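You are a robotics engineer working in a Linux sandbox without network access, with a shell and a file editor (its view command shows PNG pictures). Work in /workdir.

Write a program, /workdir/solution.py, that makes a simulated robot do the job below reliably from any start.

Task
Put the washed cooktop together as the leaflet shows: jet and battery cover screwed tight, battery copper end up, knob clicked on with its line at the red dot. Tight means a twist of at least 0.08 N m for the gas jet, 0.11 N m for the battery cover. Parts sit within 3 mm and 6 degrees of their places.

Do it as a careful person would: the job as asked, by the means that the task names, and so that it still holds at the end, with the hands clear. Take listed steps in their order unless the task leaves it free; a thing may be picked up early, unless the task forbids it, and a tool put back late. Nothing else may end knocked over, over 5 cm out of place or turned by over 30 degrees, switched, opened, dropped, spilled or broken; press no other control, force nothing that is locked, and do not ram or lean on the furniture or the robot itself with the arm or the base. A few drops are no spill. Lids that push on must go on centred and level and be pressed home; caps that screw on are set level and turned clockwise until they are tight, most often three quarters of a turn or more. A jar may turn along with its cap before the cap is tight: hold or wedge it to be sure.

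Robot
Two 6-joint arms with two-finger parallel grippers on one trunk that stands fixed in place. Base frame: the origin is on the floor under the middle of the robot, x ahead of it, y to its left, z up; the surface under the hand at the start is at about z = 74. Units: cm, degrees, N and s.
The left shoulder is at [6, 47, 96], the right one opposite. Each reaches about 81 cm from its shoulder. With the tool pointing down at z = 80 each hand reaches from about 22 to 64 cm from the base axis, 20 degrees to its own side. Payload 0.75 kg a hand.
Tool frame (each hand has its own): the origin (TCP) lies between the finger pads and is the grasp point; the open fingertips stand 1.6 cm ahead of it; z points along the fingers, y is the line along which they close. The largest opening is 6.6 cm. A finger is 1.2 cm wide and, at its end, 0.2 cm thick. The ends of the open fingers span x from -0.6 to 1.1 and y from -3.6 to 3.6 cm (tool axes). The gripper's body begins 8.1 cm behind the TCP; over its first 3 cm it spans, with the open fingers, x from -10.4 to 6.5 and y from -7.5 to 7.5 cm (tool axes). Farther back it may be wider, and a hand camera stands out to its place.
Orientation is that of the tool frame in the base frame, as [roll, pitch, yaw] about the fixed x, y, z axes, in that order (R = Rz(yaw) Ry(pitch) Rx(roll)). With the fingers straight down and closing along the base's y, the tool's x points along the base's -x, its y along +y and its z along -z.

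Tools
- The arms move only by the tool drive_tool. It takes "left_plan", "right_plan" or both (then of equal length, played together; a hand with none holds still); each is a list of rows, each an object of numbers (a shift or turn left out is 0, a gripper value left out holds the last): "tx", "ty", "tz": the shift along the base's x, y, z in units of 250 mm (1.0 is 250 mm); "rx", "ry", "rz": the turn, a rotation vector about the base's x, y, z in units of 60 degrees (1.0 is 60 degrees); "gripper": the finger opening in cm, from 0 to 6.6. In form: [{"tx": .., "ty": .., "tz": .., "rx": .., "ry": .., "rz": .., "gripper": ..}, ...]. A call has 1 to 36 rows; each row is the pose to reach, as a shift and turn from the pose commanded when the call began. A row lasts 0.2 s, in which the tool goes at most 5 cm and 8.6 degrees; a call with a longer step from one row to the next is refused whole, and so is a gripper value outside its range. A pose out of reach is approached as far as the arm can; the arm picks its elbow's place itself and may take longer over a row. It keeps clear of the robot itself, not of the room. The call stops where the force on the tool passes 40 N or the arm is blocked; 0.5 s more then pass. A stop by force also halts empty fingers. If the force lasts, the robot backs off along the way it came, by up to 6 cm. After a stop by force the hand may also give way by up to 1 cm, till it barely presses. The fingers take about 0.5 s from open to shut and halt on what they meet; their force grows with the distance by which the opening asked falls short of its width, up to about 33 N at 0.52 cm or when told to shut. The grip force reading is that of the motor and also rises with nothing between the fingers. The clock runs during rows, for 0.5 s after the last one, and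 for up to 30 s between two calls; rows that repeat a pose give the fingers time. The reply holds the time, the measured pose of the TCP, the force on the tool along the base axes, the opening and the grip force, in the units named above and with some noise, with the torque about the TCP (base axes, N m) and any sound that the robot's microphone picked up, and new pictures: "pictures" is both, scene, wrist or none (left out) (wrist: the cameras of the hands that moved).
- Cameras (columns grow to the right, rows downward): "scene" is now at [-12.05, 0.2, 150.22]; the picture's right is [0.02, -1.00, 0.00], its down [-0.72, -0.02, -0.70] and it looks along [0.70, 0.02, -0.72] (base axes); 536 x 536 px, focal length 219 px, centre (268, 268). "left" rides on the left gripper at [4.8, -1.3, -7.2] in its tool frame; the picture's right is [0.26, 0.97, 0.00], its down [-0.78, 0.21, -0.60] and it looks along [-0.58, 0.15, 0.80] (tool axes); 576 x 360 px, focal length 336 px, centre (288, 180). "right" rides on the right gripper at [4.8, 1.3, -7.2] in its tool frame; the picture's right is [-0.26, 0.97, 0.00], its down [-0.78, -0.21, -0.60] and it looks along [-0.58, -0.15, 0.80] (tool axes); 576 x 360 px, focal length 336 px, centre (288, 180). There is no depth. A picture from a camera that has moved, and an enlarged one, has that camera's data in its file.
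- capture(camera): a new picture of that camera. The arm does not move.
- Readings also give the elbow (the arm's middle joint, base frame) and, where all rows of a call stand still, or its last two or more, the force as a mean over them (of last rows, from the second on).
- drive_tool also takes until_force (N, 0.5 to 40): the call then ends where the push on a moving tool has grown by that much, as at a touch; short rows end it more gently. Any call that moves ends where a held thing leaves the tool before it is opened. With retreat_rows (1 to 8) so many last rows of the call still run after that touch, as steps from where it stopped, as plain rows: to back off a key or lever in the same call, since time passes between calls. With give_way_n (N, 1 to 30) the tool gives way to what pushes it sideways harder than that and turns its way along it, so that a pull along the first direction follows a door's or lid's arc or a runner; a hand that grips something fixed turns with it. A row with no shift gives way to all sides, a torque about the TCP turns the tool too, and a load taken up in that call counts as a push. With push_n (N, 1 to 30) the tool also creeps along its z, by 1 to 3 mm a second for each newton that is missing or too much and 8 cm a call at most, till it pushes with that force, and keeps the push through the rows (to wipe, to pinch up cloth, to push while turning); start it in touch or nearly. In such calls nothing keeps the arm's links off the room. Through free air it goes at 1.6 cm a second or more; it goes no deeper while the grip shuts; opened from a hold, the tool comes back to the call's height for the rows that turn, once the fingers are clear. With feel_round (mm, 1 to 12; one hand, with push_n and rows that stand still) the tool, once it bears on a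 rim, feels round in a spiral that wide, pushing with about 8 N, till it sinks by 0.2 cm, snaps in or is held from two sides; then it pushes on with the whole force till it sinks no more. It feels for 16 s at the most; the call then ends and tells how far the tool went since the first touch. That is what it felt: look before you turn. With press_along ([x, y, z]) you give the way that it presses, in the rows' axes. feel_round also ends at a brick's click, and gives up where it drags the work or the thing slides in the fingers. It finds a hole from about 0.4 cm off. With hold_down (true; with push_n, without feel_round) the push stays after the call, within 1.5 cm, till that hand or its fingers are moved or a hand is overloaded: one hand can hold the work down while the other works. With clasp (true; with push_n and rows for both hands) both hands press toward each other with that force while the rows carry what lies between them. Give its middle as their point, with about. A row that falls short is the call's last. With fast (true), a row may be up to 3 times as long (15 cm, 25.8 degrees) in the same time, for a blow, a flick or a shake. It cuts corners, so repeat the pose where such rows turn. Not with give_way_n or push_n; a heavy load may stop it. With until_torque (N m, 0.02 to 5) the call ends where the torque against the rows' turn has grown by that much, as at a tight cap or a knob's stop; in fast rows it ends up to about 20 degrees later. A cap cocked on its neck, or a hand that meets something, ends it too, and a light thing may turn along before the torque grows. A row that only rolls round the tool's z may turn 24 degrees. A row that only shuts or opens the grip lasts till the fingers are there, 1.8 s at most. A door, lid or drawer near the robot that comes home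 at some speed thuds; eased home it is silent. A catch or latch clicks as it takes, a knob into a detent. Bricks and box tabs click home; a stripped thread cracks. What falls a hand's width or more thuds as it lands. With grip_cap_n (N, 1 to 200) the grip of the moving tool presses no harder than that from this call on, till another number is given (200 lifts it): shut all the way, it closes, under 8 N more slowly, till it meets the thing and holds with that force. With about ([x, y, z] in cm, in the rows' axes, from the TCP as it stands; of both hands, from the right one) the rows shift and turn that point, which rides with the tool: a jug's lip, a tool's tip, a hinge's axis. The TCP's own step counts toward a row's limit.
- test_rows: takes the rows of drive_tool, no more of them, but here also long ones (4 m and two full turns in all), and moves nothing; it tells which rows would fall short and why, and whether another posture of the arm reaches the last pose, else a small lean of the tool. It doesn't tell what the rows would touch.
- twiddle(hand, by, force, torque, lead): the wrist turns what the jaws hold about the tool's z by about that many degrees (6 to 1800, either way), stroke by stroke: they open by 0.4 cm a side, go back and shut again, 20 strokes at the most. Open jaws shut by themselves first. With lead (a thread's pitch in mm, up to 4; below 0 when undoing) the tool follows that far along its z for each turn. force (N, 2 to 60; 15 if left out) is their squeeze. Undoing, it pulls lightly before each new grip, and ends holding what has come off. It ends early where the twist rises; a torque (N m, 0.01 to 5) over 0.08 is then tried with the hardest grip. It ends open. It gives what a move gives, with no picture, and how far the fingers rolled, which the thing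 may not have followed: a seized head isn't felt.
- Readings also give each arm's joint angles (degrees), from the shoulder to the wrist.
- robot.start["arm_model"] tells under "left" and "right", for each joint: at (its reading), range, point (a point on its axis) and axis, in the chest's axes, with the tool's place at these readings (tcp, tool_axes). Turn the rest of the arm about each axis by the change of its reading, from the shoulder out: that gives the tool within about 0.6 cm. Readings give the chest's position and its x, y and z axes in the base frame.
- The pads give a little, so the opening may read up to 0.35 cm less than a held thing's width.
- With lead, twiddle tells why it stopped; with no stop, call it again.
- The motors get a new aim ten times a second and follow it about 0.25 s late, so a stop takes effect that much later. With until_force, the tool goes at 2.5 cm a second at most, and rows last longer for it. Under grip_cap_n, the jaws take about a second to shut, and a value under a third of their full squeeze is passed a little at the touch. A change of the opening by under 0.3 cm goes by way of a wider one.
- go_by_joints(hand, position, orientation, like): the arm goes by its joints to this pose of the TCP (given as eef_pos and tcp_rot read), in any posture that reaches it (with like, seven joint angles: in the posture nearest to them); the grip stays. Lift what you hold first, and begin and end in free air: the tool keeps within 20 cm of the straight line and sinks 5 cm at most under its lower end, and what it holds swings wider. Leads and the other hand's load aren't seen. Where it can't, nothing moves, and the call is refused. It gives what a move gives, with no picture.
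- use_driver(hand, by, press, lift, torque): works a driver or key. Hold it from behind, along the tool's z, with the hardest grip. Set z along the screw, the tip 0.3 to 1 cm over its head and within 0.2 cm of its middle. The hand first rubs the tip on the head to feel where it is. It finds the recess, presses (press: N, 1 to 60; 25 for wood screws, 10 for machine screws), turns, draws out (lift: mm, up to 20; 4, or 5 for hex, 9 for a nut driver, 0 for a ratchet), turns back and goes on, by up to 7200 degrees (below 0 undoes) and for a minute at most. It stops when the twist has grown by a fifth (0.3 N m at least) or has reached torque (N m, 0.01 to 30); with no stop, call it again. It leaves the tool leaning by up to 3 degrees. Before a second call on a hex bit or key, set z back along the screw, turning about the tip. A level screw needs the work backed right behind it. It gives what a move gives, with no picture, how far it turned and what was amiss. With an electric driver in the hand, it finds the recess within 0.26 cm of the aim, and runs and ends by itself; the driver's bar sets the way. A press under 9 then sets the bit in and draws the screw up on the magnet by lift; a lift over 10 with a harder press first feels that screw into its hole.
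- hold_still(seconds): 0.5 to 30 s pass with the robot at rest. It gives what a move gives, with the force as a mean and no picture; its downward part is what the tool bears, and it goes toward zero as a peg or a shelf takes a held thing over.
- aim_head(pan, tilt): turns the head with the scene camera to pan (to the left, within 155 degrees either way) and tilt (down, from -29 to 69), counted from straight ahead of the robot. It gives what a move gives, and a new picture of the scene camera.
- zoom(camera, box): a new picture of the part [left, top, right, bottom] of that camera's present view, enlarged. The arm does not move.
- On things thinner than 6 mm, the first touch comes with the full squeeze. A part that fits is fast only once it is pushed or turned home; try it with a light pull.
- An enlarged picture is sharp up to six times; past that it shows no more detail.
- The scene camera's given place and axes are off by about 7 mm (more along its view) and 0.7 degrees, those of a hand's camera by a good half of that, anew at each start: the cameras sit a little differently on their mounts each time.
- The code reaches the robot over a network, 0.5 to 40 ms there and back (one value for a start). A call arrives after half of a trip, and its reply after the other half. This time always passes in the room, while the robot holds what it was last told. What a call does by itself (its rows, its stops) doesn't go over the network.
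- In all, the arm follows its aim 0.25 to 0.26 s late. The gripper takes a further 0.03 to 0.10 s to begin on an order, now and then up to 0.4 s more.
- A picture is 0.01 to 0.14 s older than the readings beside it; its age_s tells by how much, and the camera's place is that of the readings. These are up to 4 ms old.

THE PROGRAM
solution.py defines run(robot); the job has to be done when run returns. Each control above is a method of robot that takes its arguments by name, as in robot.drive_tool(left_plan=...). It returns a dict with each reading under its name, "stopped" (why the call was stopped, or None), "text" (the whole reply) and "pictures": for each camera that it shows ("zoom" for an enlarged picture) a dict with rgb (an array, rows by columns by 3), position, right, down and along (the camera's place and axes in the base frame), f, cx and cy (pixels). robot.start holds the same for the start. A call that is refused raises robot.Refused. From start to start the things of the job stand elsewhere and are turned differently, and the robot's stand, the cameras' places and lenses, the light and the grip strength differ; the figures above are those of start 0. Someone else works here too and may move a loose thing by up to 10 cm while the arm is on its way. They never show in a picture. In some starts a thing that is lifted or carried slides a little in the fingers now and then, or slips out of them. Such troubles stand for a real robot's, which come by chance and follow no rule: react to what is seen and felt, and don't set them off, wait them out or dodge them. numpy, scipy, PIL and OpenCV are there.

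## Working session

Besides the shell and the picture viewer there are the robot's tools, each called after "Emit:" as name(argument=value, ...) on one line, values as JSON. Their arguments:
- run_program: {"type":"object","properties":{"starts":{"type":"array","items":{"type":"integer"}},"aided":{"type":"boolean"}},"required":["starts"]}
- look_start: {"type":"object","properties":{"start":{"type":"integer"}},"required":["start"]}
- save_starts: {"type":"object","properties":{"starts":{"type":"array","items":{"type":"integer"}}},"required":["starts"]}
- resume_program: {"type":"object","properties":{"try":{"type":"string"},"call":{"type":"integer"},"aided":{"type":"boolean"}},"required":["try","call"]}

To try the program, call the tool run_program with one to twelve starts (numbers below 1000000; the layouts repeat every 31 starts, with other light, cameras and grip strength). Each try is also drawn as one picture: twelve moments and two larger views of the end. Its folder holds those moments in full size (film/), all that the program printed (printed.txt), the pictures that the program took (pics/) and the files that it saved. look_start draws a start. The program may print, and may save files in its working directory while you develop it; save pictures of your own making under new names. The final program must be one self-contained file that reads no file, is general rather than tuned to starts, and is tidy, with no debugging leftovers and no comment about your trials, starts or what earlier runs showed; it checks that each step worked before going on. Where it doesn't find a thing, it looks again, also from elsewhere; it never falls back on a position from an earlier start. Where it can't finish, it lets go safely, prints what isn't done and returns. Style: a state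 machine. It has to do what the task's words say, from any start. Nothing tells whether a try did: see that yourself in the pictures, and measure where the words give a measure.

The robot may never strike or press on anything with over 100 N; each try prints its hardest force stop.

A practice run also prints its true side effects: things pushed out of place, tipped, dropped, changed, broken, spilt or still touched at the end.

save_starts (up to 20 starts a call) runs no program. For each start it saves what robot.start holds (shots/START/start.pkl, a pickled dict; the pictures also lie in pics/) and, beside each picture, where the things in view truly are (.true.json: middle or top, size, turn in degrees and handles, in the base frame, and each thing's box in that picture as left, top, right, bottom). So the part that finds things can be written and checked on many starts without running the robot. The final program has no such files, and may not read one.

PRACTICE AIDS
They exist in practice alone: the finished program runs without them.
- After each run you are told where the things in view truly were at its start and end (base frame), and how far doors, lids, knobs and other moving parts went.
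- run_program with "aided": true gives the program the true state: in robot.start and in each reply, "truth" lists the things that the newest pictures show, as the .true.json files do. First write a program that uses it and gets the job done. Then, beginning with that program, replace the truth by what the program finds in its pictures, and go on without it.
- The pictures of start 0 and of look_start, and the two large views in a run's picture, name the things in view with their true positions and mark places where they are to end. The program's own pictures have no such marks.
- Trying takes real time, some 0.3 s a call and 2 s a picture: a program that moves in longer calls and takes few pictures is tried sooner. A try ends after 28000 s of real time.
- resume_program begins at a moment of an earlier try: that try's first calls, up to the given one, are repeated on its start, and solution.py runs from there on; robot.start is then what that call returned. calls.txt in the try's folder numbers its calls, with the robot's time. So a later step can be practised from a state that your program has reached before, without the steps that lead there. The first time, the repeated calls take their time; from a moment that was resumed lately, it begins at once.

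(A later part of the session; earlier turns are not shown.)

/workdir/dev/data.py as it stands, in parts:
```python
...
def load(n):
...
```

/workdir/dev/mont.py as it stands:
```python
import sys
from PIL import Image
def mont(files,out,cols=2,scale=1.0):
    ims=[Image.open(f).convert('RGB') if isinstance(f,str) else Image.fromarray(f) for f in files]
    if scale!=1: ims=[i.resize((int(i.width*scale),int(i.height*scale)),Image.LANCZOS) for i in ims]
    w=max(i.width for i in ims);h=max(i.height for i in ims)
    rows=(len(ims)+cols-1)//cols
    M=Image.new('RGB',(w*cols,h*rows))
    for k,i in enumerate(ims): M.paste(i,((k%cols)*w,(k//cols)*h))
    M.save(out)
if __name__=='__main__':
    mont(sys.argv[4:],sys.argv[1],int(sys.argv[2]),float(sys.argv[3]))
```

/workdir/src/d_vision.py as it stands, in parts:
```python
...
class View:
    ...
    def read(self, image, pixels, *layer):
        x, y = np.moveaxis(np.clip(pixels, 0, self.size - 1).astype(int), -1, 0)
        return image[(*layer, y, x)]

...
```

```bash
cd /workdir && cat src/d_vision.py src/f_calib.py src/g_scene.py
```

```text
# ---------------------------------------------------------------- pictures

DIRECTIONS = 8
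COLOURS = ["dark", "brass", "copper", "blue", "white", "cream", "wood"]
NO_SHIFT = np.zeros((1, 3))


def ramp(x, zero, one):
    return np.clip((x - zero) / (one - zero), 0, 1)


def given_place(picture):
    axes = np.column_stack([picture["right"], picture["down"], picture["along"]])
    return pose(Rotation.from_matrix(axes).as_matrix(), picture["position"])


class View:
    """A picture, the pose of the camera that took it, and how that camera shows plain steel."""

    def __init__(self, picture, place, steel=None):
        self.rgb = np.asarray(picture["rgb"], np.float32)
        self.f, self.middle = picture["f"], np.array([picture["cx"], picture["cy"]])
        self.size = np.array(self.rgb.shape[1::-1])
        self.place, self.steel = place, steel

    @cached_property
    def halved(self):
        rgb = cv2.resize(self.rgb[:self.size[1] // 2 * 2, :self.size[0] // 2 * 2], None,
                         fx=0.5, fy=0.5, interpolation=cv2.INTER_AREA)
        cx, cy = self.middle / 2
        return View(dict(rgb=rgb, f=self.f / 2, cx=cx, cy=cy), self.place, self.steel)

    def coarsened(self, point, step):
        """The view, shrunk till a step at that point is about three pixels long."""
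        fine = step > 4 * self.pixel_size(point) and self.size.min() > 80
        return self.halved.coarsened(point, step) if fine else self

    @property
    def eye(self):
        return self.place[:3, 3]

    def project(self, points):
        p = (points - self.eye) @ self.place[:3, :3]
        return self.middle + self.f * p[..., :2] / np.maximum(p[..., 2:], 1e-3)

    def rays(self, pixels):
        flat = (np.asarray(pixels, float) - self.middle) / self.f
        return np.concatenate([flat, np.ones_like(flat[..., :1])], -1) @ self.place[:3, :3].T

    def on_level(self, pixels, z):
        rays = self.rays(pixels)
        return self.eye + rays * (z - self.eye[2]) / np.minimum(rays[..., 2:], -1e-3)

    def shows(self, points, border=3):
        pixels = self.project(points)
        return ((pixels > border) & (pixels < self.size - border)).all(-1)

    def pixel_size(self, point):
        return norm(point - self.eye) / self.f

    def read(self, image, pixels, *layer):
        x, y = np.moveaxis(np.clip(pixels, 0, self.size - 1).astype(int), -1, 0)
        return image[(*layer, y, x)]

    @cached_property
    def smooth(self):
        return cv2.GaussianBlur(self.rgb, (0, 0), 0.7)

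    @cached_property
    def edge_maps(self):
        """For each direction, how clearly an edge with that normal passes near each pixel."""
        image = np.log(cv2.GaussianBlur(self.rgb, (0, 0), 1.0) + 12)
        gx, gy = cv2.Sobel(image, -1, 1, 0) / 8, cv2.Sobel(image, -1, 0, 1) / 8
        xx, xy, yy = (gx * gx).sum(2), (gx * gy).sum(2), (gy * gy).sum(2)
        maps = []
        for angle in np.arange(DIRECTIONS) * np.pi / DIRECTIONS:
            c, s = float(np.cos(angle)), float(np.sin(angle))
            across = np.maximum(c * c * xx + 2 * c * s * xy + s * s * yy, 0)
            clear = np.maximum(np.sqrt(across) - np.sqrt(np.maximum(xx + yy - across, 0)), 0)
            clear = cv2.dilate(clear / (clear + 0.06), np.ones((3, 3), np.uint8))
            clear = cv2.GaussianBlur(clear, (0, 0), 1.2)
            maps.append(clear - 0.5 * cv2.blur(clear, (25, 25)))
        return np.array(maps)

    @cached_property
    def colour_maps(self):
        """For each of COLOURS, how well each pixel goes with it."""
        r, g, b = np.moveaxis(np.log((self.smooth + 4) / (self.steel + 4)), -1, 0)
        red, yellow, light = r - g, g - b, np.maximum(np.maximum(r, g), b)
        return np.array([
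            ramp(light, -0.5, -0.85) * ramp(np.abs(yellow), 0.6, 0.3),
            ramp(yellow, 0.4, 0.6) * ramp(red - 0.3 * yellow, 0.22, 0.12),
            ramp(red, 0.33, 0.42) * ramp(red - 0.3 * yellow, 0.12, 0.22),
            ramp(yellow, -0.08, -0.2) * ramp(light, -1.9, -1.5),
            ramp(light, -1.0, -0.6) * ramp(yellow, 0.13, 0.03),
            ramp(light, -0.8, -0.4) * ramp(np.abs(yellow - 0.1), 0.1, 0.05),
            ramp(np.abs(red - 0.28), 0.15, 0.08) * ramp(np.abs(yellow - 0.31), 0.22, 0.12)])

    def covered(self, things):
        """A mask of the pixels that the things take up."""
        mask = np.zeros(self.size[::-1], np.uint8)
        for thing in things:
            triangles = apply(thing.pose, thing.shape.triangles)
            ahead = ((triangles - self.eye) @ self.place[:3, 2]).min(1) > 0.5
            for triangle in self.project(triangles[ahead]).astype(np.int32):
                cv2.fillConvexPoly(mask, triangle, 1)
        return cv2.dilate(mask, np.ones((5, 5), np.uint8)) > 0

    def edges_near(self, pixels, normals, reach):
        """How far along each normal the four clearest edges lie; infinite where there are fewer."""
        offsets = np.arange(-reach - 1.5, reach + 1.51, 0.5)
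        line = pixels[:, None] + offsets[:, None] * normals[:, None] - 0.5
        sideways = normals[:, None, ::-1] * (1.5, -1.5)
        colours = sum(cv2.remap(self.smooth, (line + k * sideways).astype(np.float32), None,
                                cv2.INTER_LINEAR, borderMode=cv2.BORDER_REPLICATE)
                      for k in (-1, 0, 1)) / 3
        slope = norm(colours[:, 4:] - colours[:, :-4]) / 3.46
        before, here, after = slope[:, :-2], slope[:, 1:-1], slope[:, 2:]
        strength = here / (colours[:, 3:-3].mean(2) + 25) * ((here > before) & (here >= after))
        found = offsets[3:-3] + (before - after) / np.minimum(before - 2 * here + after, -1e-9) / 4
        best = np.argsort(-strength, 1)[:, :4]
        found, strength = np.take_along_axis(found, best, 1), np.take_along_axis(strength, best, 1)
        return np.where(strength > np.maximum(0.012, strength[:, :1] / 4), found, np.inf)


def outline(view, thing, others, count):
    """Points on the thing's edges that the view shows, with their normals in the picture."""
    ends, faces, sharp = thing.shape.edges
    eye = apply(inverse(thing.pose), view.eye)
    facing = (thing.shape.normals[faces] * (eye - ends[:, :1])).sum(2) > 0
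    rim = facing[:, 0] != facing[:, 1]
    ends = apply(thing.pose, ends[rim | (sharp & facing[:, 0])])
    lengths = view.f * norm(unit(ends[:, 1] - view.eye) - unit(ends[:, 0] - view.eye))
    total = np.r_[0, np.cumsum(lengths)]
    marks = np.arange(1.0, total[-1], max(total[-1] / (5 * count), 2.0))
    edge = np.searchsorted(total, marks) - 1
    along = ends[edge, 1] - ends[edge, 0]
    points = ends[edge, 0] + along * ((marks - total[edge]) / lengths[edge])[:, None]
    keep = np.flatnonzero(view.shows(points))
    keep = keep[::len(keep) // (2 * count) + 1]
    keep = keep[~hidden(view.eye, points[keep], [thing, *others])]
    points, along = points[keep], along[keep]
    tangent = unit(view.project(points + 1e-3 * along) - view.project(points))
    return points, tangent[:, ::-1] * (-1, 1)


def surface(view, thing, others):
    """Points on the thing's surface that the view shows, their colours, and the share not hidden."""
    points, faces = thing.shape.skin
    points, normals = apply(thing.pose, points), thing.shape.normals[faces] @ thing.pose[:3, :3].T
    facing = np.flatnonzero((normals * unit(view.eye - points)).sum(1) > 0.3)
    facing = facing[~hidden(view.eye, points[facing], [thing])]
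    shown = facing[view.shows(points[facing])]
    shown = shown[~hidden(view.eye, points[shown], others)]
    return points[shown], thing.shape.colours[faces[shown]], len(shown) / max(len(facing), 1)


@dataclass
class Fit:
    pose: np.ndarray
    agreement: float        # the share of the visible outline that lies on edges in the pictures
    information: np.ndarray


def refine(thing, views, others, spread, frame=None, reaches=(6, 4, 3, 2)):
    """Moves a thing till its edges lie on those in the pictures.

    `spread` is how far it is expected to be off, as a shift and a turn in `frame`.
    """
    frame = pose(at=thing.pose[:3, 3]) if frame is None else frame
    prior = np.diag(1 / np.square(spread))
    moved, fit = np.zeros(6), Fit(thing.pose, 0.0, np.zeros((6, 6)))
    for reach in reaches:
        slopes, offsets = [], []
        for view in views:
            points, normals = outline(view, thing.at(fit.pose), others, 200)
            if len(points) < 8:
                continue
            p = apply(inverse(view.place), points)
            slope = np.c_[normals, -(normals * p[:, :2]).sum(1) / p[:, 2]] * view.f / p[:, 2:]
            slope = slope @ view.place[:3, :3].T @ frame[:3, :3]
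            arms = apply(inverse(frame), points) - moved[:3]
            slopes.append(np.c_[slope, np.radians(np.cross(arms, slope))])
            offsets.append(view.edges_near(view.project(points), normals, reach))
        if not slopes:
            break
        slopes, offsets = np.concatenate(slopes), np.minimum(np.concatenate(offsets), 1e3)
        step = np.zeros(6)
        for scale in np.geomspace(max(reach / 1.5, 1), max(reach / 5, 0.8), 8):
            misses = offsets - (slopes @ step)[:, None]
            misses = np.take_along_axis(misses, np.abs(misses).argmin(1)[:, None], 1)[:, 0]
            weighted = slopes.T / (1 + (misses / scale) ** 2) ** 2 / 9
            information = weighted @ slopes
            step += np.linalg.solve(information + prior, weighted @ misses - prior @ (moved + step))
        moved += step
        fit = Fit(frame @ from_twist(moved) @ inverse(frame) @ thing.pose,
                  float(np.mean(np.abs(misses) < 1.2)), information)
    return fit


def edge_scores(view, thing, others, shifts, count=60):
    """For each shift of the thing, how well its outline meets edges in the picture."""
    points, normals = outline(view, thing, others, count)
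    if len(points) < 8:
        return np.zeros(len(shifts))
    layer = np.round(np.arctan2(normals[:, 1], normals[:, 0]) / np.pi * DIRECTIONS).astype(int)
    pixels = view.project(points + shifts[:, None])
    return view.read(view.edge_maps, pixels, layer % DIRECTIONS).mean(1).clip(0)


def likeness(views, thing, others, step, shifts=NO_SHIFT):
    """For each shift of the thing, how well the views go with its edges and its colours."""
    total, shares = np.zeros(len(shifts)), 0
    for view in views:
        view = view.coarsened(thing.centre, step)
        points, colours, share = surface(view, thing, others)
        fits, weights = 0, 0
        for layer, colour in enumerate(COLOURS):
            coloured = points[colours == colour]
            if len(coloured):
                pixels = view.project(coloured[::len(coloured) // 40 + 1] + shifts[:, None])
                fits += len(coloured) ** 0.5 * view.read(view.colour_maps, pixels, layer).mean(1)
                weights += len(coloured) ** 0.5
        if weights:
            total += share * edge_scores(view, thing, others, shifts) * fits / weights
            shares += share
    return total / max(shares, 0.5)


def snap(views, guesses, others, reach, spread, frame=None, step=None):
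    """The thing as it goes best with the views, and how well, starting from several guesses.

    Each guess is tried at shifts of up to `reach`, along the axes of `frame` that are free to move.
    """
    step = step or guesses[0].shape.radius / 8
    axes = np.eye(3) if frame is None else frame[:3, :3]
    shifts = corners(*[steps(limit, step) for limit in reach]) @ axes.T
    ranked = []
    for guess in guesses:
        scores = likeness(views, guess, others, step, shifts)
        ranked.append((scores.max(), guess.at(pose(at=shifts[scores.argmax()]) @ guess.pose)))
    ranked.sort(key=lambda pair: -pair[0])
    results = []
    for score, thing in ranked[:3]:
        if score < 0.6 * ranked[0][0]:
            break
        widest = np.clip(step / min(view.pixel_size(thing.centre) for view in views), 3, 16)
        reaches = np.round(np.geomspace(widest, 2, 4 if widest < 8 else 6))
        thing = thing.at(refine(thing, views, others, spread, frame, reaches).pose)
        results.append((thing, likeness(views, thing, others, step / 2)[0]))
    return max(results, key=lambda pair: pair[1])


def line_up(view, thing, others, angle, spread):
    """Fits a large thing in one view whose camera may be turned by up to `angle` from its pose."""
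    middle = view.eye + view.place[:3, 2] * norm(thing.centre - view.eye)
    frame, distance = pose(view.place[:3, :3], middle), norm(middle - view.eye)
    across = steps(distance * np.radians(angle), 3 * distance / view.f)
    shifts = corners(across, across, [0]) @ frame[:3, :3].T
    best = (-1, None)
    for roll, depth in product(steps(angle / 2, 2.5), steps(angle / 4, 1.2)):
        T = frame @ shift(z=depth) @ turn(2, roll) @ inverse(frame) @ thing.pose
        scores = edge_scores(view, thing.at(T), others, shifts, 100)
        if scores.max() > best[0]:
            best = (scores.max(), pose(at=shifts[scores.argmax()]) @ T)
    return refine(thing.at(best[1]), [view], others, spread, reaches=(12, 8, 6, 4, 3, 2))


# ---------------------------------------------------------------- calibration

# How far an arm's joint zeros, camera mount and footing are expected to be off.
ARM_ERRORS = np.array([2.5] * 6 + [0.4] * 3 + [0.35] * 3 + [0.1, 0.1, 0.3, 0.3, 0.3, 0.1])
# Views of the cooktop that tell those errors apart: azimuth, lean, roll, distance.
CALIBRATION_VIEWS = [(0, 10, 0, 26), (0, 10, 50, 20), (-45, 45, 50, 36), (45, 45, 50, 36),
                     (45, 45, 100, 27), (45, 30, -50, 27), (0, 10, -100, 20), (0, 45, -100, 36),
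                     (-45, 45, -100, 27)]


def viewpoint(arm, target, azimuth, lean, roll, distance):
    """The tool pose that has a target in view just beyond the fingertips.

    The azimuth counts from the way from the shoulder to the target, positive towards the middle.
    """
    T = leaning(heading(target - arm.chain.shoulder) - arm.outward * azimuth, lean)
    T = T @ turn(2, -arm.outward * roll)
    camera = T @ arm.mount
    return pose(at=target - apply(camera, distance * unit(np.array([0, -0.3, 1])))) @ T


@dataclass
class Sighting:
    """The cooktop as a hand camera saw it from one posture."""
    arm: Arm
    q: np.ndarray
    seen: np.ndarray
    weights: np.ndarray


def calibrate(arms, sightings, cooktop):
    """Sets the arms' errors that fit the sightings; returns the cooktop's pose and the misfits."""

    def unpack(x):
        for arm, errors in zip(arms, x[3:].reshape(len(arms), -1)):
            arm.set_errors(errors)
        return displaced(cooktop, np.array([x[0], x[1], 0, 0, 0, x[2]]))

    def misfits(x):
        T = unpack(x)
        return np.array([s.weights @ difference(s.arm.tool_at(s.q) @ s.arm.mount @ s.seen, T)
                         for s in sightings])

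    spread = np.r_[3.0, 3.0, 3.0, np.tile(ARM_ERRORS, len(arms))]
    x = least_squares(lambda x: np.r_[misfits(x).ravel(), x / spread], np.zeros(len(spread)),
                      loss="soft_l1", f_scale=2.0, x_scale=spread, max_nfev=30).x
    return unpack(x), norm(misfits(x))


# ---------------------------------------------------------------- what stands on the table

ON_A_LEVEL = np.array([2, 2, 0.01, 0.01, 0.01, 10])    # how far a thing that stands flat may be off
LYING_LOOSE = np.array([1, 1, 0.15, 5, 5, 15])         # and one that may lean on something
SURE = 0.2                                             # a likeness from which a part counts as seen


def resting(shape, rest, place):
    """The shape in one of its rests, with its middle over a place, at every heading that matters."""
    alike = shape.round and abs(rest[2, 2]) > 0.99
    middle = apply(rest, shape.centre)
    rest = shift(-middle[0], -middle[1]) @ rest
    return [Thing(shape, pose(at=place) @ turn(2, angle) @ rest)
            for angle in ([0] if alike else range(0, 360, 30 if shape is CAP else 15))]


def find_on_level(view, shape, place, reach, yaws, others=()):
    """Looks for a large thing that stands somewhere round a place, by its edges alone."""
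    step = 3 * view.pixel_size(place[:3, 3])
    shifts = corners(steps(reach[0], step), steps(reach[1], step), [0])
    best = (0, place)
    for yaw in yaws:
        T = place @ turn(2, yaw)
        scores = edge_scores(view, Thing(shape, T), others, shifts, 100)
        if scores.max() > best[0]:
            best = (scores.max(), pose(at=shifts[scores.argmax()]) @ T)
    return refine(Thing(shape, best[1]), [view], others, ON_A_LEVEL, reaches=(8, 6, 4, 3, 2))


class Scene:
    """The things on the table, as far as they are known."""

    def __init__(self, cooktop):
        self.cooktop = Thing(COOKTOP, cooktop)
        self.trays, self.furniture = [], []
        self.loose, self.fitted = [], []

    @property
    def things(self):
        foot = Thing(COOKTOP_FOOT, self.cooktop.pose)
        return [self.cooktop, foot, *self.trays, *self.furniture, *self.loose, *self.fitted]

    def without(self, part):
        return [thing for thing in self.things if thing is not part]

    def floor(self, point):
        """The height of the level that a thing at this point stands on."""
        x, y, _ = apply(inverse(self.cooktop.pose), point)
        if -18.5 < x < 11.5 and abs(y) < 12.5:
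            return self.cooktop.pose[2, 3]
        for tray in self.trays:
            x, y, _ = apply(inverse(tray.pose), point)
            if abs(x) < 16 and abs(y) < 15.5:
                return TABLE_TOP + TRAY_FLOOR
        return TABLE_TOP

    def spots(self, view, shape, others):
        """Places under those patches of the shape's colour that no known thing accounts for."""
        colours = set(shape.colours) & set(COLOURS[:4]) or {"white"}
        patch = sum(view.colour_maps[COLOURS.index(colour)] for colour in colours)
        alike = [thing for thing in others if thing.shape not in (TRAY, RACK_TRAY, TABLE, WALL)]
        if shape is CUP or "brass" in colours:
            alike = [thing for thing in alike if thing.shape is not COOKTOP]
        grid = np.stack(np.meshgrid(*map(np.arange, view.size)), -1)
        x, y, _ = np.moveaxis(view.on_level(grid, TABLE_TOP + 1), -1, 0)
        patch = patch * ~view.covered(alike) * ((x > 20) & (x < 92) & (np.abs(y + 3) < 62))
        size = shape.radius / view.pixel_size(view.on_level(view.size / 2, TABLE_TOP))
        density = cv2.GaussianBlur(patch.astype(np.float32), (0, 0), min(size / 2, 30))
        places = []
        while len(places) < 8 and density.max() > 0.06:
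            pixel = cv2.minMaxLoc(density)[3]
            cv2.circle(density, pixel, int(1.2 * size) + 2, 0, -1)
            for level in (self.cooktop.pose[2, 3], TABLE_TOP + TRAY_FLOOR):
                point = view.on_level(pixel, level + shape.centre[2])
                if abs(self.floor(point) - level) < 1:
                    places.append(np.r_[point[:2], self.floor(point)])
        return places

    def search(self, view, shape, rests, robot_body):
        """The best match for a part of this shape in a view, and its likeness."""
        others, best = self.things + robot_body, (None, 0.0)
        reach = (0.8 * shape.radius + 0.3,) * 2 + (0,)
        for place in self.spots(view, shape, others):
            near = [thing for thing in others
                    if thing.shape.radius > 10 or norm(thing.centre - place) < 25]
            guesses = [guess for rest in rests for guess in resting(shape, rest, place)]
            thing, score = snap([view], guesses, near, reach, ON_A_LEVEL)
            if score > best[1] and gaps_to(near, apply(thing.pose, shape.probes), 1).min() > -0.7:
                best = (thing, score)
        return best
```

```bash
cd /workdir && cat exp/collect.py dev/lib.py dev/data.py /tmp/t8.py; cat dev/e5.py | head -70; ls runs; cat runs/*012*start9/printed.txt | tail -30
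```

```text
def run(robot):
    import pickle,time
    np.set_printoptions(precision=2,suppress=True,linewidth=200)
    rig=Rig(robot); LOG=dict(start=robot.start,head=[],cal=[],survey=[],cap=[])
    def park(a): a.travel([a.joints_for(shift(30,48*a.outward,104)@leaning(0,10))])
    def keep(v,a=None): return dict(rgb=v.rgb.astype(np.uint8),f=v.f,cx=v.middle[0],cy=v.middle[1],position=v.eye,right=v.place[:3,0],down=v.place[:3,1],along=v.place[:3,2],side=a and a.side,reply={k:x for k,x in rig.reply.items() if k not in('pictures','text')})
    for a in rig.arms: park(a)
    sp=robot.start['pictures']['scene']; lens={k:sp[k] for k in('f','cx','cy')}; H=View(sp).place
    def head(t,r): return rig.look('scene',lens,lambda:H,None,np.array(t,float),r)
    for t,r in[((55,-2,82),70),((45,-3,81),24),((45,32,75),28),((42,-38,75),24),((64,-36,75),24)]: LOG['head'].append(keep(head(t,r)))
    TR={}
    for p in [robot.start]+[p['reply'] for p in LOG['head']]:
        for t in p['truth']: TR[(t['name'],round(t['centre'][0]/2),round(t['centre'][1]/2))]=t
    LOG['truth']=list(TR.values())
    v=View(LOG['head'][0]); best=(-1,)
    sh=corners(steps(16,.45)+50,steps(14,.45),[80.8])
    for yaw in steps(9,3):
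        s,n=edge_scores(v,Thing(COOKTOP,turn(2,yaw)),[],sh,100) if 0 else edge_scores(v,Thing(COOKTOP,shift(50,0,80.8)@turn(2,yaw)),[],sh-[50,0,80.8],100)
        if s.max()>best[0]: best=(s.max(),pose(at=sh[s.argmax()])@turn(2,yaw))
    f=refine(Thing(COOKTOP,best[1]),[View(LOG['head'][1])],[],[2,2,2,1,1,3],reaches=(12,8,6,4,3,2)); print('head',best[0],f.agreement,to_twist(f.pose))
    W=shift(f.pose[0,3],f.pose[1,3],80.8)@turn(2,heading(f.pose[:,0])); W0=W; S=[]
    for a in rig.arms:
        for k,c in enumerate(CALIBRATION_VIEWS):
            T=viewpoint(a,apply(W,[-6,0,0]),*c); q=a.joints_for(T)
            if not allowed(q): continue
            up=np.array([0,-7,0,0,0,0]); a.travel([a.q+up,q+up,q] if k else [q+up,q]); v=a.look(); LOG['cal'].append(keep(v,a)); t=time.time()
            f=line_up(v,Thing(COOKTOP,W),a.fingers(),10 if k<3 else 5,[3,3,3,5,5,5])
            if f.agreement>.6:
                S.append(Sighting(a,a.q,inverse(v.place)@f.pose,np.linalg.cholesky(f.information+1e-6*np.eye(6)).T)); W,m=calibrate(rig.arms,S,W0)
        park(a)
    print(m,to_twist(W)); LOG['W']=W
    if 0: print(a.zeros,to_twist(inverse(a.given_mount)@a.mount),to_twist(inverse(pose(at=a.chain.shoulder))@a.footing@pose(at=a.chain.shoulder)))
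    LOG['cal_state']={a.side:(a.zeros,a.mount,a.footing) for a in rig.arms}
    for a in rig.arms:
        for x,y,az,lean,roll in[(36,22,0,-20,0),(36,44,0,-20,0),(54,46,0,-12,0),(54,24,0,-12,0)]+([(70,28,0,5,0),(70,44,0,5,0)] if a is rig.right else []):
            y=y*a.outward-(4 if a is rig.right else 0)
            T=viewpoint(a,np.array([x,y,75.]),az,lean,roll,32); q=a.joints_for(T)
            if not allowed(q): continue
            a.travel([q]); LOG['survey'].append(keep(a.look(),a))
        for c in TR.values():
            P=np.array(c['centre'])
            if P[1]*a.outward<8 or 'tray' in c['name'] or 'cooktop' in c['name']: continue
            n=0
            for az,lean,roll,d in[(0,-15,0,22),(0,0,0,22),(0,15,0,24),(20,25,60,24),(20,30,0,26),(20,35,60,28)]:
                T=viewpoint(a,P,az,lean,roll,d); q=a.joints_for(T); pts=np.r_[apply(T,a.palm.vertices),[T[:3,3]-[0,0,2]]]
                if allowed(q) and pts[:,2].min()>85 and pts[:,1].min()>-58 and n<(1 if 'support' in c['name'] else 2) and (n==0 or roll):
                    a.travel([a.q+up*.5,q+up*.5,q]); k=keep(a.look(P,max(c['size'])*.7+1.5),a); k['name']=c['name']; k['truth']=c; LOG['cap'].append(k); n+=1
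        a.travel([a.q+up*1.5])
        park(a)
    pickle.dump(LOG,open('log.pkl','wb'))
import glob,sys,pickle,json,time
sys.path.insert(0,'/workdir/dev')
_src=''.join(open(f).read() for f in sorted(glob.glob('/workdir/src/*.py')))
open('/tmp/_sol.py','w').write(_src)
exec(compile(_src,'/tmp/_sol.py','exec'))
from mont import mont
from PIL import Image
np.set_printoptions(precision=2,suppress=True,linewidth=200)
def loadpic(p):
    c=json.load(open(p+'.json')); c={k:(np.array(v) if isinstance(v,list) else v) for k,v in c.items()}; c['rgb']=np.array(Image.open(p+'.png').convert('RGB')); return c
def draw(view,things,others=(),scale=1,gamma=.7,cols=((0,255,0),(255,0,255),(0,255,255)),n=250):
    im=(255*(np.clip(view.rgb,0,255)/255.)**gamma).astype(np.uint8)
    if scale!=1: im=cv2.resize(im,None,fx=scale,fy=scale,interpolation=cv2.INTER_CUBIC)
    for i,t in enumerate(things):
        P,_=outline(view,t,[o for o in list(things)+list(others) if o is not t and o.shape is not t.shape],n)
        for p in view.project(P)*scale: im[int(p[1]),int(p[0])]=cols[i%len(cols)]; im[int(p[1])-1,int(p[0])]=cols[i%len(cols)]
    return im
class Fake:
    Refused=RuntimeError
    def __init__(s,n): s.start=pickle.load(open(f'/workdir/shots/{n}/start.pkl','rb'))
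exec(open('/workdir/dev/lib.py').read())
RUNS={int(f.split('start')[1].split('/')[0]):f for f in sorted(glob.glob('/workdir/runs/01[12]_*/log.pkl'))}
NAMES={'gas jet':JET,'drip guard':GUARD,'burner cup':CUP,'flame ring':RING,'burner crown':CROWN,'burner cap':CAP,'pan support finger':SUPPORT,'igniter battery':BATTERY,'gas knob':KNOB,'battery cover':COVER}
def load(n):
    L=pickle.load(open(RUNS[n],'rb'))
    class F: start=L['start']; Refused=RuntimeError
    rig=Rig(F); L['rig']=rig
    for a in rig.arms: a.zeros,a.mount,a.footing=L['cal_state'][a.side]
    L.setdefault('truth',L['start']['truth'])
    v=View(L['head'][1],given_place(L['head'][1])); f=line_up(v,Thing(COOKTOP,L['W']),[],2.5,[1,1,1,1,1,1])
    L['H']=L['W']@inverse(f.pose)@v.place
    L['hv']=[View(p,L['H']) for p in L['head']]
    L['w']={}; L['w']=whites(L)
    for v in L['hv']: v.steel=L['w']['scene']
    return L
def handview(L,p):
    rig=L['rig']; rig.reply.update(p['reply']); a=getattr(rig,p['side']); return View(p,a.tool@a.mount,L['w'].get(a.side)),a
def plate_colour(v,W,others):
    P=apply(W,corners(np.linspace(-17,10,14),np.linspace(-11,11,12),[0.02])); P=P[v.shows(P)]; P=P[~hidden(v.eye,P,others)]
    return v.read(v.smooth,v.project(P))
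def whites(L):
    w={'scene':np.median(plate_colour(L['hv'][1],L['W'],[]),0)}
    for s in('left','right'):
        C=[]
        for p in L['cal']:
            if p['side']==s: v,a=handview(L,p); C.append(np.median(plate_colour(v,L['W'],a.fingers()),0))
        w[s]=np.median(C,0); w[s+'_all']=np.array(C)
    return w
def truth_things(L):
    out=[]
    for t in L['truth']:
        c=np.array(t['centre'])
        if t['name'] in NAMES:
            S=NAMES[t['name']]; R=turn(2,t['yaw']+(180 if S is SUPPORT else 90 if S is KNOB else 0)); out.append((t,Thing(S,pose(at=c)@R@pose(at=-S.centre))))
    return out
exec(open('/workdir/dev/data.py').read())
for k,S in NAMES.items(): print(k,S.round,[(int(tilt(r)),round(r[2,3],2)) for r in S.rests])
ims=[]
for n in RUNS:
    L=load(n); sc=Scene(L['W']); hv=L['hv']; t=time.time(); o=[]
    for v,S,y in((hv[2],TRAY,30),(hv[3],RACK_TRAY,-32)):
        f=find_on_level(v,S,shift(L['W'][0,3]-3,L['W'][1,3]+y,74),(12,10),steps(15,2.5),sc.things); sc.trays.append(Thing(S,f.pose)); o.append((round(f.agreement,2),to_twist(f.pose)[[0,1,5]]))
    f=find_on_level(hv[0],LEAFLET,shift(75,0,74),(14,14),steps(24,2),sc.things); sc.furniture.append(Thing(LEAFLET,f.pose)); o.append((round(f.agreement,2),to_twist(f.pose)[[0,1,5]]))
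    f=find_on_level(hv[0],TABLE_EDGE,shift(65,-68,74),(0,12),steps(9,1),sc.things); o.append((round(f.agreement,2),to_twist(f.pose)[[0,1,5]])); edge=Thing(TABLE_EDGE,f.pose)
    print(n,*o,round(time.time()-t,1)); t=time.time()
    sup=[Thing(SUPPORT,sc.trays[1].pose@s) for s in RACK_SLOTS]; sc.loose+=sup
    print('  sup',np.array([snap([hv[3]],[s],sc.without(s),(.4,.4,0),[.3,.3,.01,.01,.01,2],step=.3)[1] for s in sup]))
    TT=truth_things(L); body=[Thing(TRUNK,np.eye(4))]; o=[]
    for S in(GUARD,CUP,RING,CROWN,KNOB,CAP,COVER,BATTERY,JET):
        rests=[r for r in S.rests if tilt(r)<40]
        R=[sc.search(v,S,rests,body) for v in hv[2:]]; th,s=max(R,key=lambda r:r[1])
        tr=[x for _,x in TT if x.shape is S]; nm=[k for k in NAMES if NAMES[k] is S][0].split()[-1]
        e=lambda a: norm((a.centre-tr[0].centre)[:2]) if a is not None and tr else -1
        fs=max([r[1] for r in R if e(r[0])>2]+[0])
        o.append('%s %.2f/%.2f e%.1f'%(nm,s,fs,e(th)))
        if s>.1: sc.loose.append(th)
    print('  ',' | '.join(o),round(time.time()-t,1))
    ims.append(draw(hv[0],sc.things[2:]+[edge],n=60)[120:440])
mont(ims,'/tmp/a.png',3)
class Chain:
    def __init__(s,model):
        p=np.array(model['point']); s.shoulder=p[1]+[0,0,96]
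        s.upper,s.fore,s.hand=norm(p[3]-p[1]),norm(p[5]-p[3]),norm(np.array(model['tcp'])-p[5])
        s.crook=np.degrees(np.arctan2(6,30))
    def fk(s,q):
        T=pose(at=s.shoulder)@turn(2,q[0])@turn(1,q[1]+s.crook)@shift(z=s.upper)@turn(1,q[2]-90-s.crook)@shift(x=s.fore)
        return T@turn(0,q[3])@turn(1,q[4])@turn(0,q[5])@shift(x=s.hand)@turn(1,90)
    def ik(s,T):
        w=T[:3,3]-s.hand*T[:3,2]-s.shoulder; d=norm(w); a,b=s.upper,s.fore
        bend=np.degrees(np.arccos(np.clip((d*d-a*a-b*b)/(2*a*b),-1,1)))
        q1=np.degrees(np.arctan2(norm(w[:2]),w[2])-np.arctan2(b*np.sin(np.radians(bend)),a+b*np.cos(np.radians(bend))))-s.crook
        q0=heading(w); q2=bend+s.crook
        M=(turn(2,q0)@turn(1,q1+q2-90)).T@T@turn(1,-90)
        return np.r_[q0,q1,q2,np.degrees([np.arctan2(M[1,0],-M[2,0]),np.arccos(M[0,0]),np.arctan2(M[0,1],M[0,2])])]
def run(robot):
    np.set_printoptions(precision=2,suppress=True,linewidth=200)
    h='right'; ch=Chain(robot.start['arm_model'][h]); S={'r':robot.start,'lag':np.zeros(6)}; rng=np.random.default_rng(0)
    def meas(): return pose(Rotation.from_euler('xyz',S['r'][h+'_tcp_rot'],degrees=True).as_matrix(),S['r'][h+'_eef_pos'])
    print(ch.ik(meas()),S['r'][h+'_joint angles'],difference(ch.fk(ch.ik(meas())),meas()))
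    data=[]
    def send(xs,tag=''):
        T0=meas()
        S['r']=robot.drive_tool(right_plan=[dict(zip(('tx','ty','tz','rx','ry','rz'),map(float,np.r_[x[:3]/25,x[3:]/60]))) for x in xs])
        data.append((tag,T0,np.array(xs),meas(),S['r']['time'],S['r'][h+'_force'],S['r'][h+'_joint angles']))
    robot.drive_tool(left_plan=[{'ty':.1*i} for i in range(1,8)])
    def big(T):
        q0=ch.ik(meas());q1=ch.ik(T); n=int(np.abs(q1-q0).max()/2.5)+2; T0=meas()
        send([difference(ch.fk(q0+(q1-q0)*i/n),T0) for i in range(1,n+1)],'big'); S['lag']=np.sign(q1-q0)*D*np.minimum(1,np.abs(q1-q0)/D/2)
    D=np.array([.05,.9,.3,.2,.2,.2])
    def step(T,mode):
        M=meas(); e=difference(T,M)
        if norm(e[3:])<0.8: e[3:]=0
        if mode==0: send([e*0.8],'m0')
        elif mode==1: send([e*np.array([.5,.5,.8,.5,.5,.5])]*3,'m1')
        else:
            q=ch.ik(M); dq=ch.ik(displaced(M,e*np.array([.7,.7,.9,.7,.7,.7])))-q
            want=np.where(np.abs(dq)>0.06,np.sign(dq)*D*0.8,S['lag']); extra=want-S['lag']; extra=np.where(extra*dq>0,extra,0)
            if mode==3: extra*=[0,1,0,0,0,0]
            send([difference(ch.fk(q+dq+extra),M)]*2,'m%d'%mode)
            S['lag']=np.clip(S['lag']+dq+extra-(ch.ik(meas())-q),-D,D)
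    for trial in range(4):
        T=shift(*[(55,-1.5,90),(45,-30,88),(41,-8,90),(60,-2,92)][trial])@leaning(*[(43,35),(60,30),(0,0),(0,55)][trial])
        for mode in range(4):
            big(shift(rng.uniform(-3,0),rng.uniform(-3,0),4)@T); big(shift(z=1)@T); E=[]
            for i in range(8): step(T,mode); E.append(difference(meas(),T))
            for i in range(1,7):
                G=shift(z=-.25*i)@T; step(G,mode); E.append(difference(meas(),G))
            E=np.array(E); print(trial,mode,'lat',(10*norm(E[:,:2])).round(1),'z',(10*E[:,2]).round(0),'rot',norm(E[:,3:]).max().round(1))
    import pickle; pickle.dump(data,open('data.pkl','wb'))
002_start1
004_start0
005_start0
006_start0
007_start0
007_start16
008_start16
009_start16
010_start16
011_start27
011_start3
012_start1
012_start11
012_start12
012_start20
012_start23
012_start30
012_start4
012_start9
head 0.55125016 0.9102990033222591 [50.28 -2.35 80.68 -0.51 -0.05  1.39]
[3.25 1.3  1.15 3.81 1.59 1.12 1.09 0.78 0.71 0.73 2.92 0.58 0.59 1.53 0.58 2.3  4.28 1.58] [50.01 -1.38 80.8   0.    0.    1.23]
```

View /workdir/start0/pics/000_scene.png

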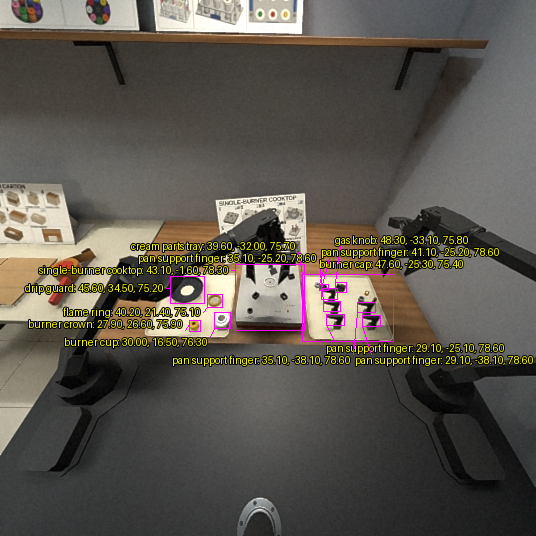

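```bash
cd /workdir && cat > /tmp/v1.py <<'E'
exec(open('/workdir/dev/data.py').read())
ims=[]
for n in (1,30):
    L=load(n)
    ims+= [np.clip(255*(v.rgb/255)**.8,0,255).astype(np.uint8) for v in L['hv'][1:4]]
    print(n,[(t['name'],t['centre'],t['size'],t['yaw']) for t in L['truth'] if t['name'] in('battery cover','gas knob','igniter battery','gas jet')], L['truth'][0].keys())
mont(ims,'/tmp/a.png',3)
E
python3 /tmp/v1.py; cat dev/mont.py; ls runs/002_start1/pics | head -30; ls pics
```

```text
1 [('gas jet', [45.6, -51.8, 75.0], [1.8, 1.8, 2.0], 171.0), ('battery cover', [42.7, 44.2, 75.7], [3.0, 3.0, 2.6], 33.0), ('gas knob', [78.0, -34.4, 75.4], [4.2, 4.2, 2.8], -44.0), ('igniter battery', [50.6, -45.1, 76.9], [1.4, 1.4, 5.0], 1.0)] dict_keys(['name', 'centre', 'size', 'yaw', 'tilt', 'foot_top_z'])
30 [('igniter battery', [52.0, -42.0, 76.9], [1.4, 1.4, 5.0], -102.0), ('gas jet', [60.3, -40.8, 75.4], [1.8, 1.8, 2.0], 44.0), ('battery cover', [35.8, 27.5, 75.7], [3.0, 3.0, 2.6], -61.0), ('gas knob', [59.3, -31.5, 75.8], [4.2, 4.2, 2.8], 100.0)] dict_keys(['name', 'centre', 'size', 'yaw', 'tilt', 'foot_top_z'])
import sys
from PIL import Image
def mont(files,out,cols=2,scale=1.0):
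    ims=[Image.open(f).convert('RGB') if isinstance(f,str) else Image.fromarray(f) for f in files]
    if scale!=1: ims=[i.resize((int(i.width*scale),int(i.height*scale)),Image.LANCZOS) for i in ims]
    w=max(i.width for i in ims);h=max(i.height for i in ims)
    rows=(len(ims)+cols-1)//cols
    M=Image.new('RGB',(w*cols,h*rows))
    for k,i in enumerate(ims): M.paste(i,((k%cols)*w,(k//cols)*h))
    M.save(out)
if __name__=='__main__':
    mont(sys.argv[4:],sys.argv[1],int(sys.argv[2]),float(sys.argv[3]))
000_left.json
000_left.png
000_right.json
000_right.png
000_scene.json
000_scene.png
```

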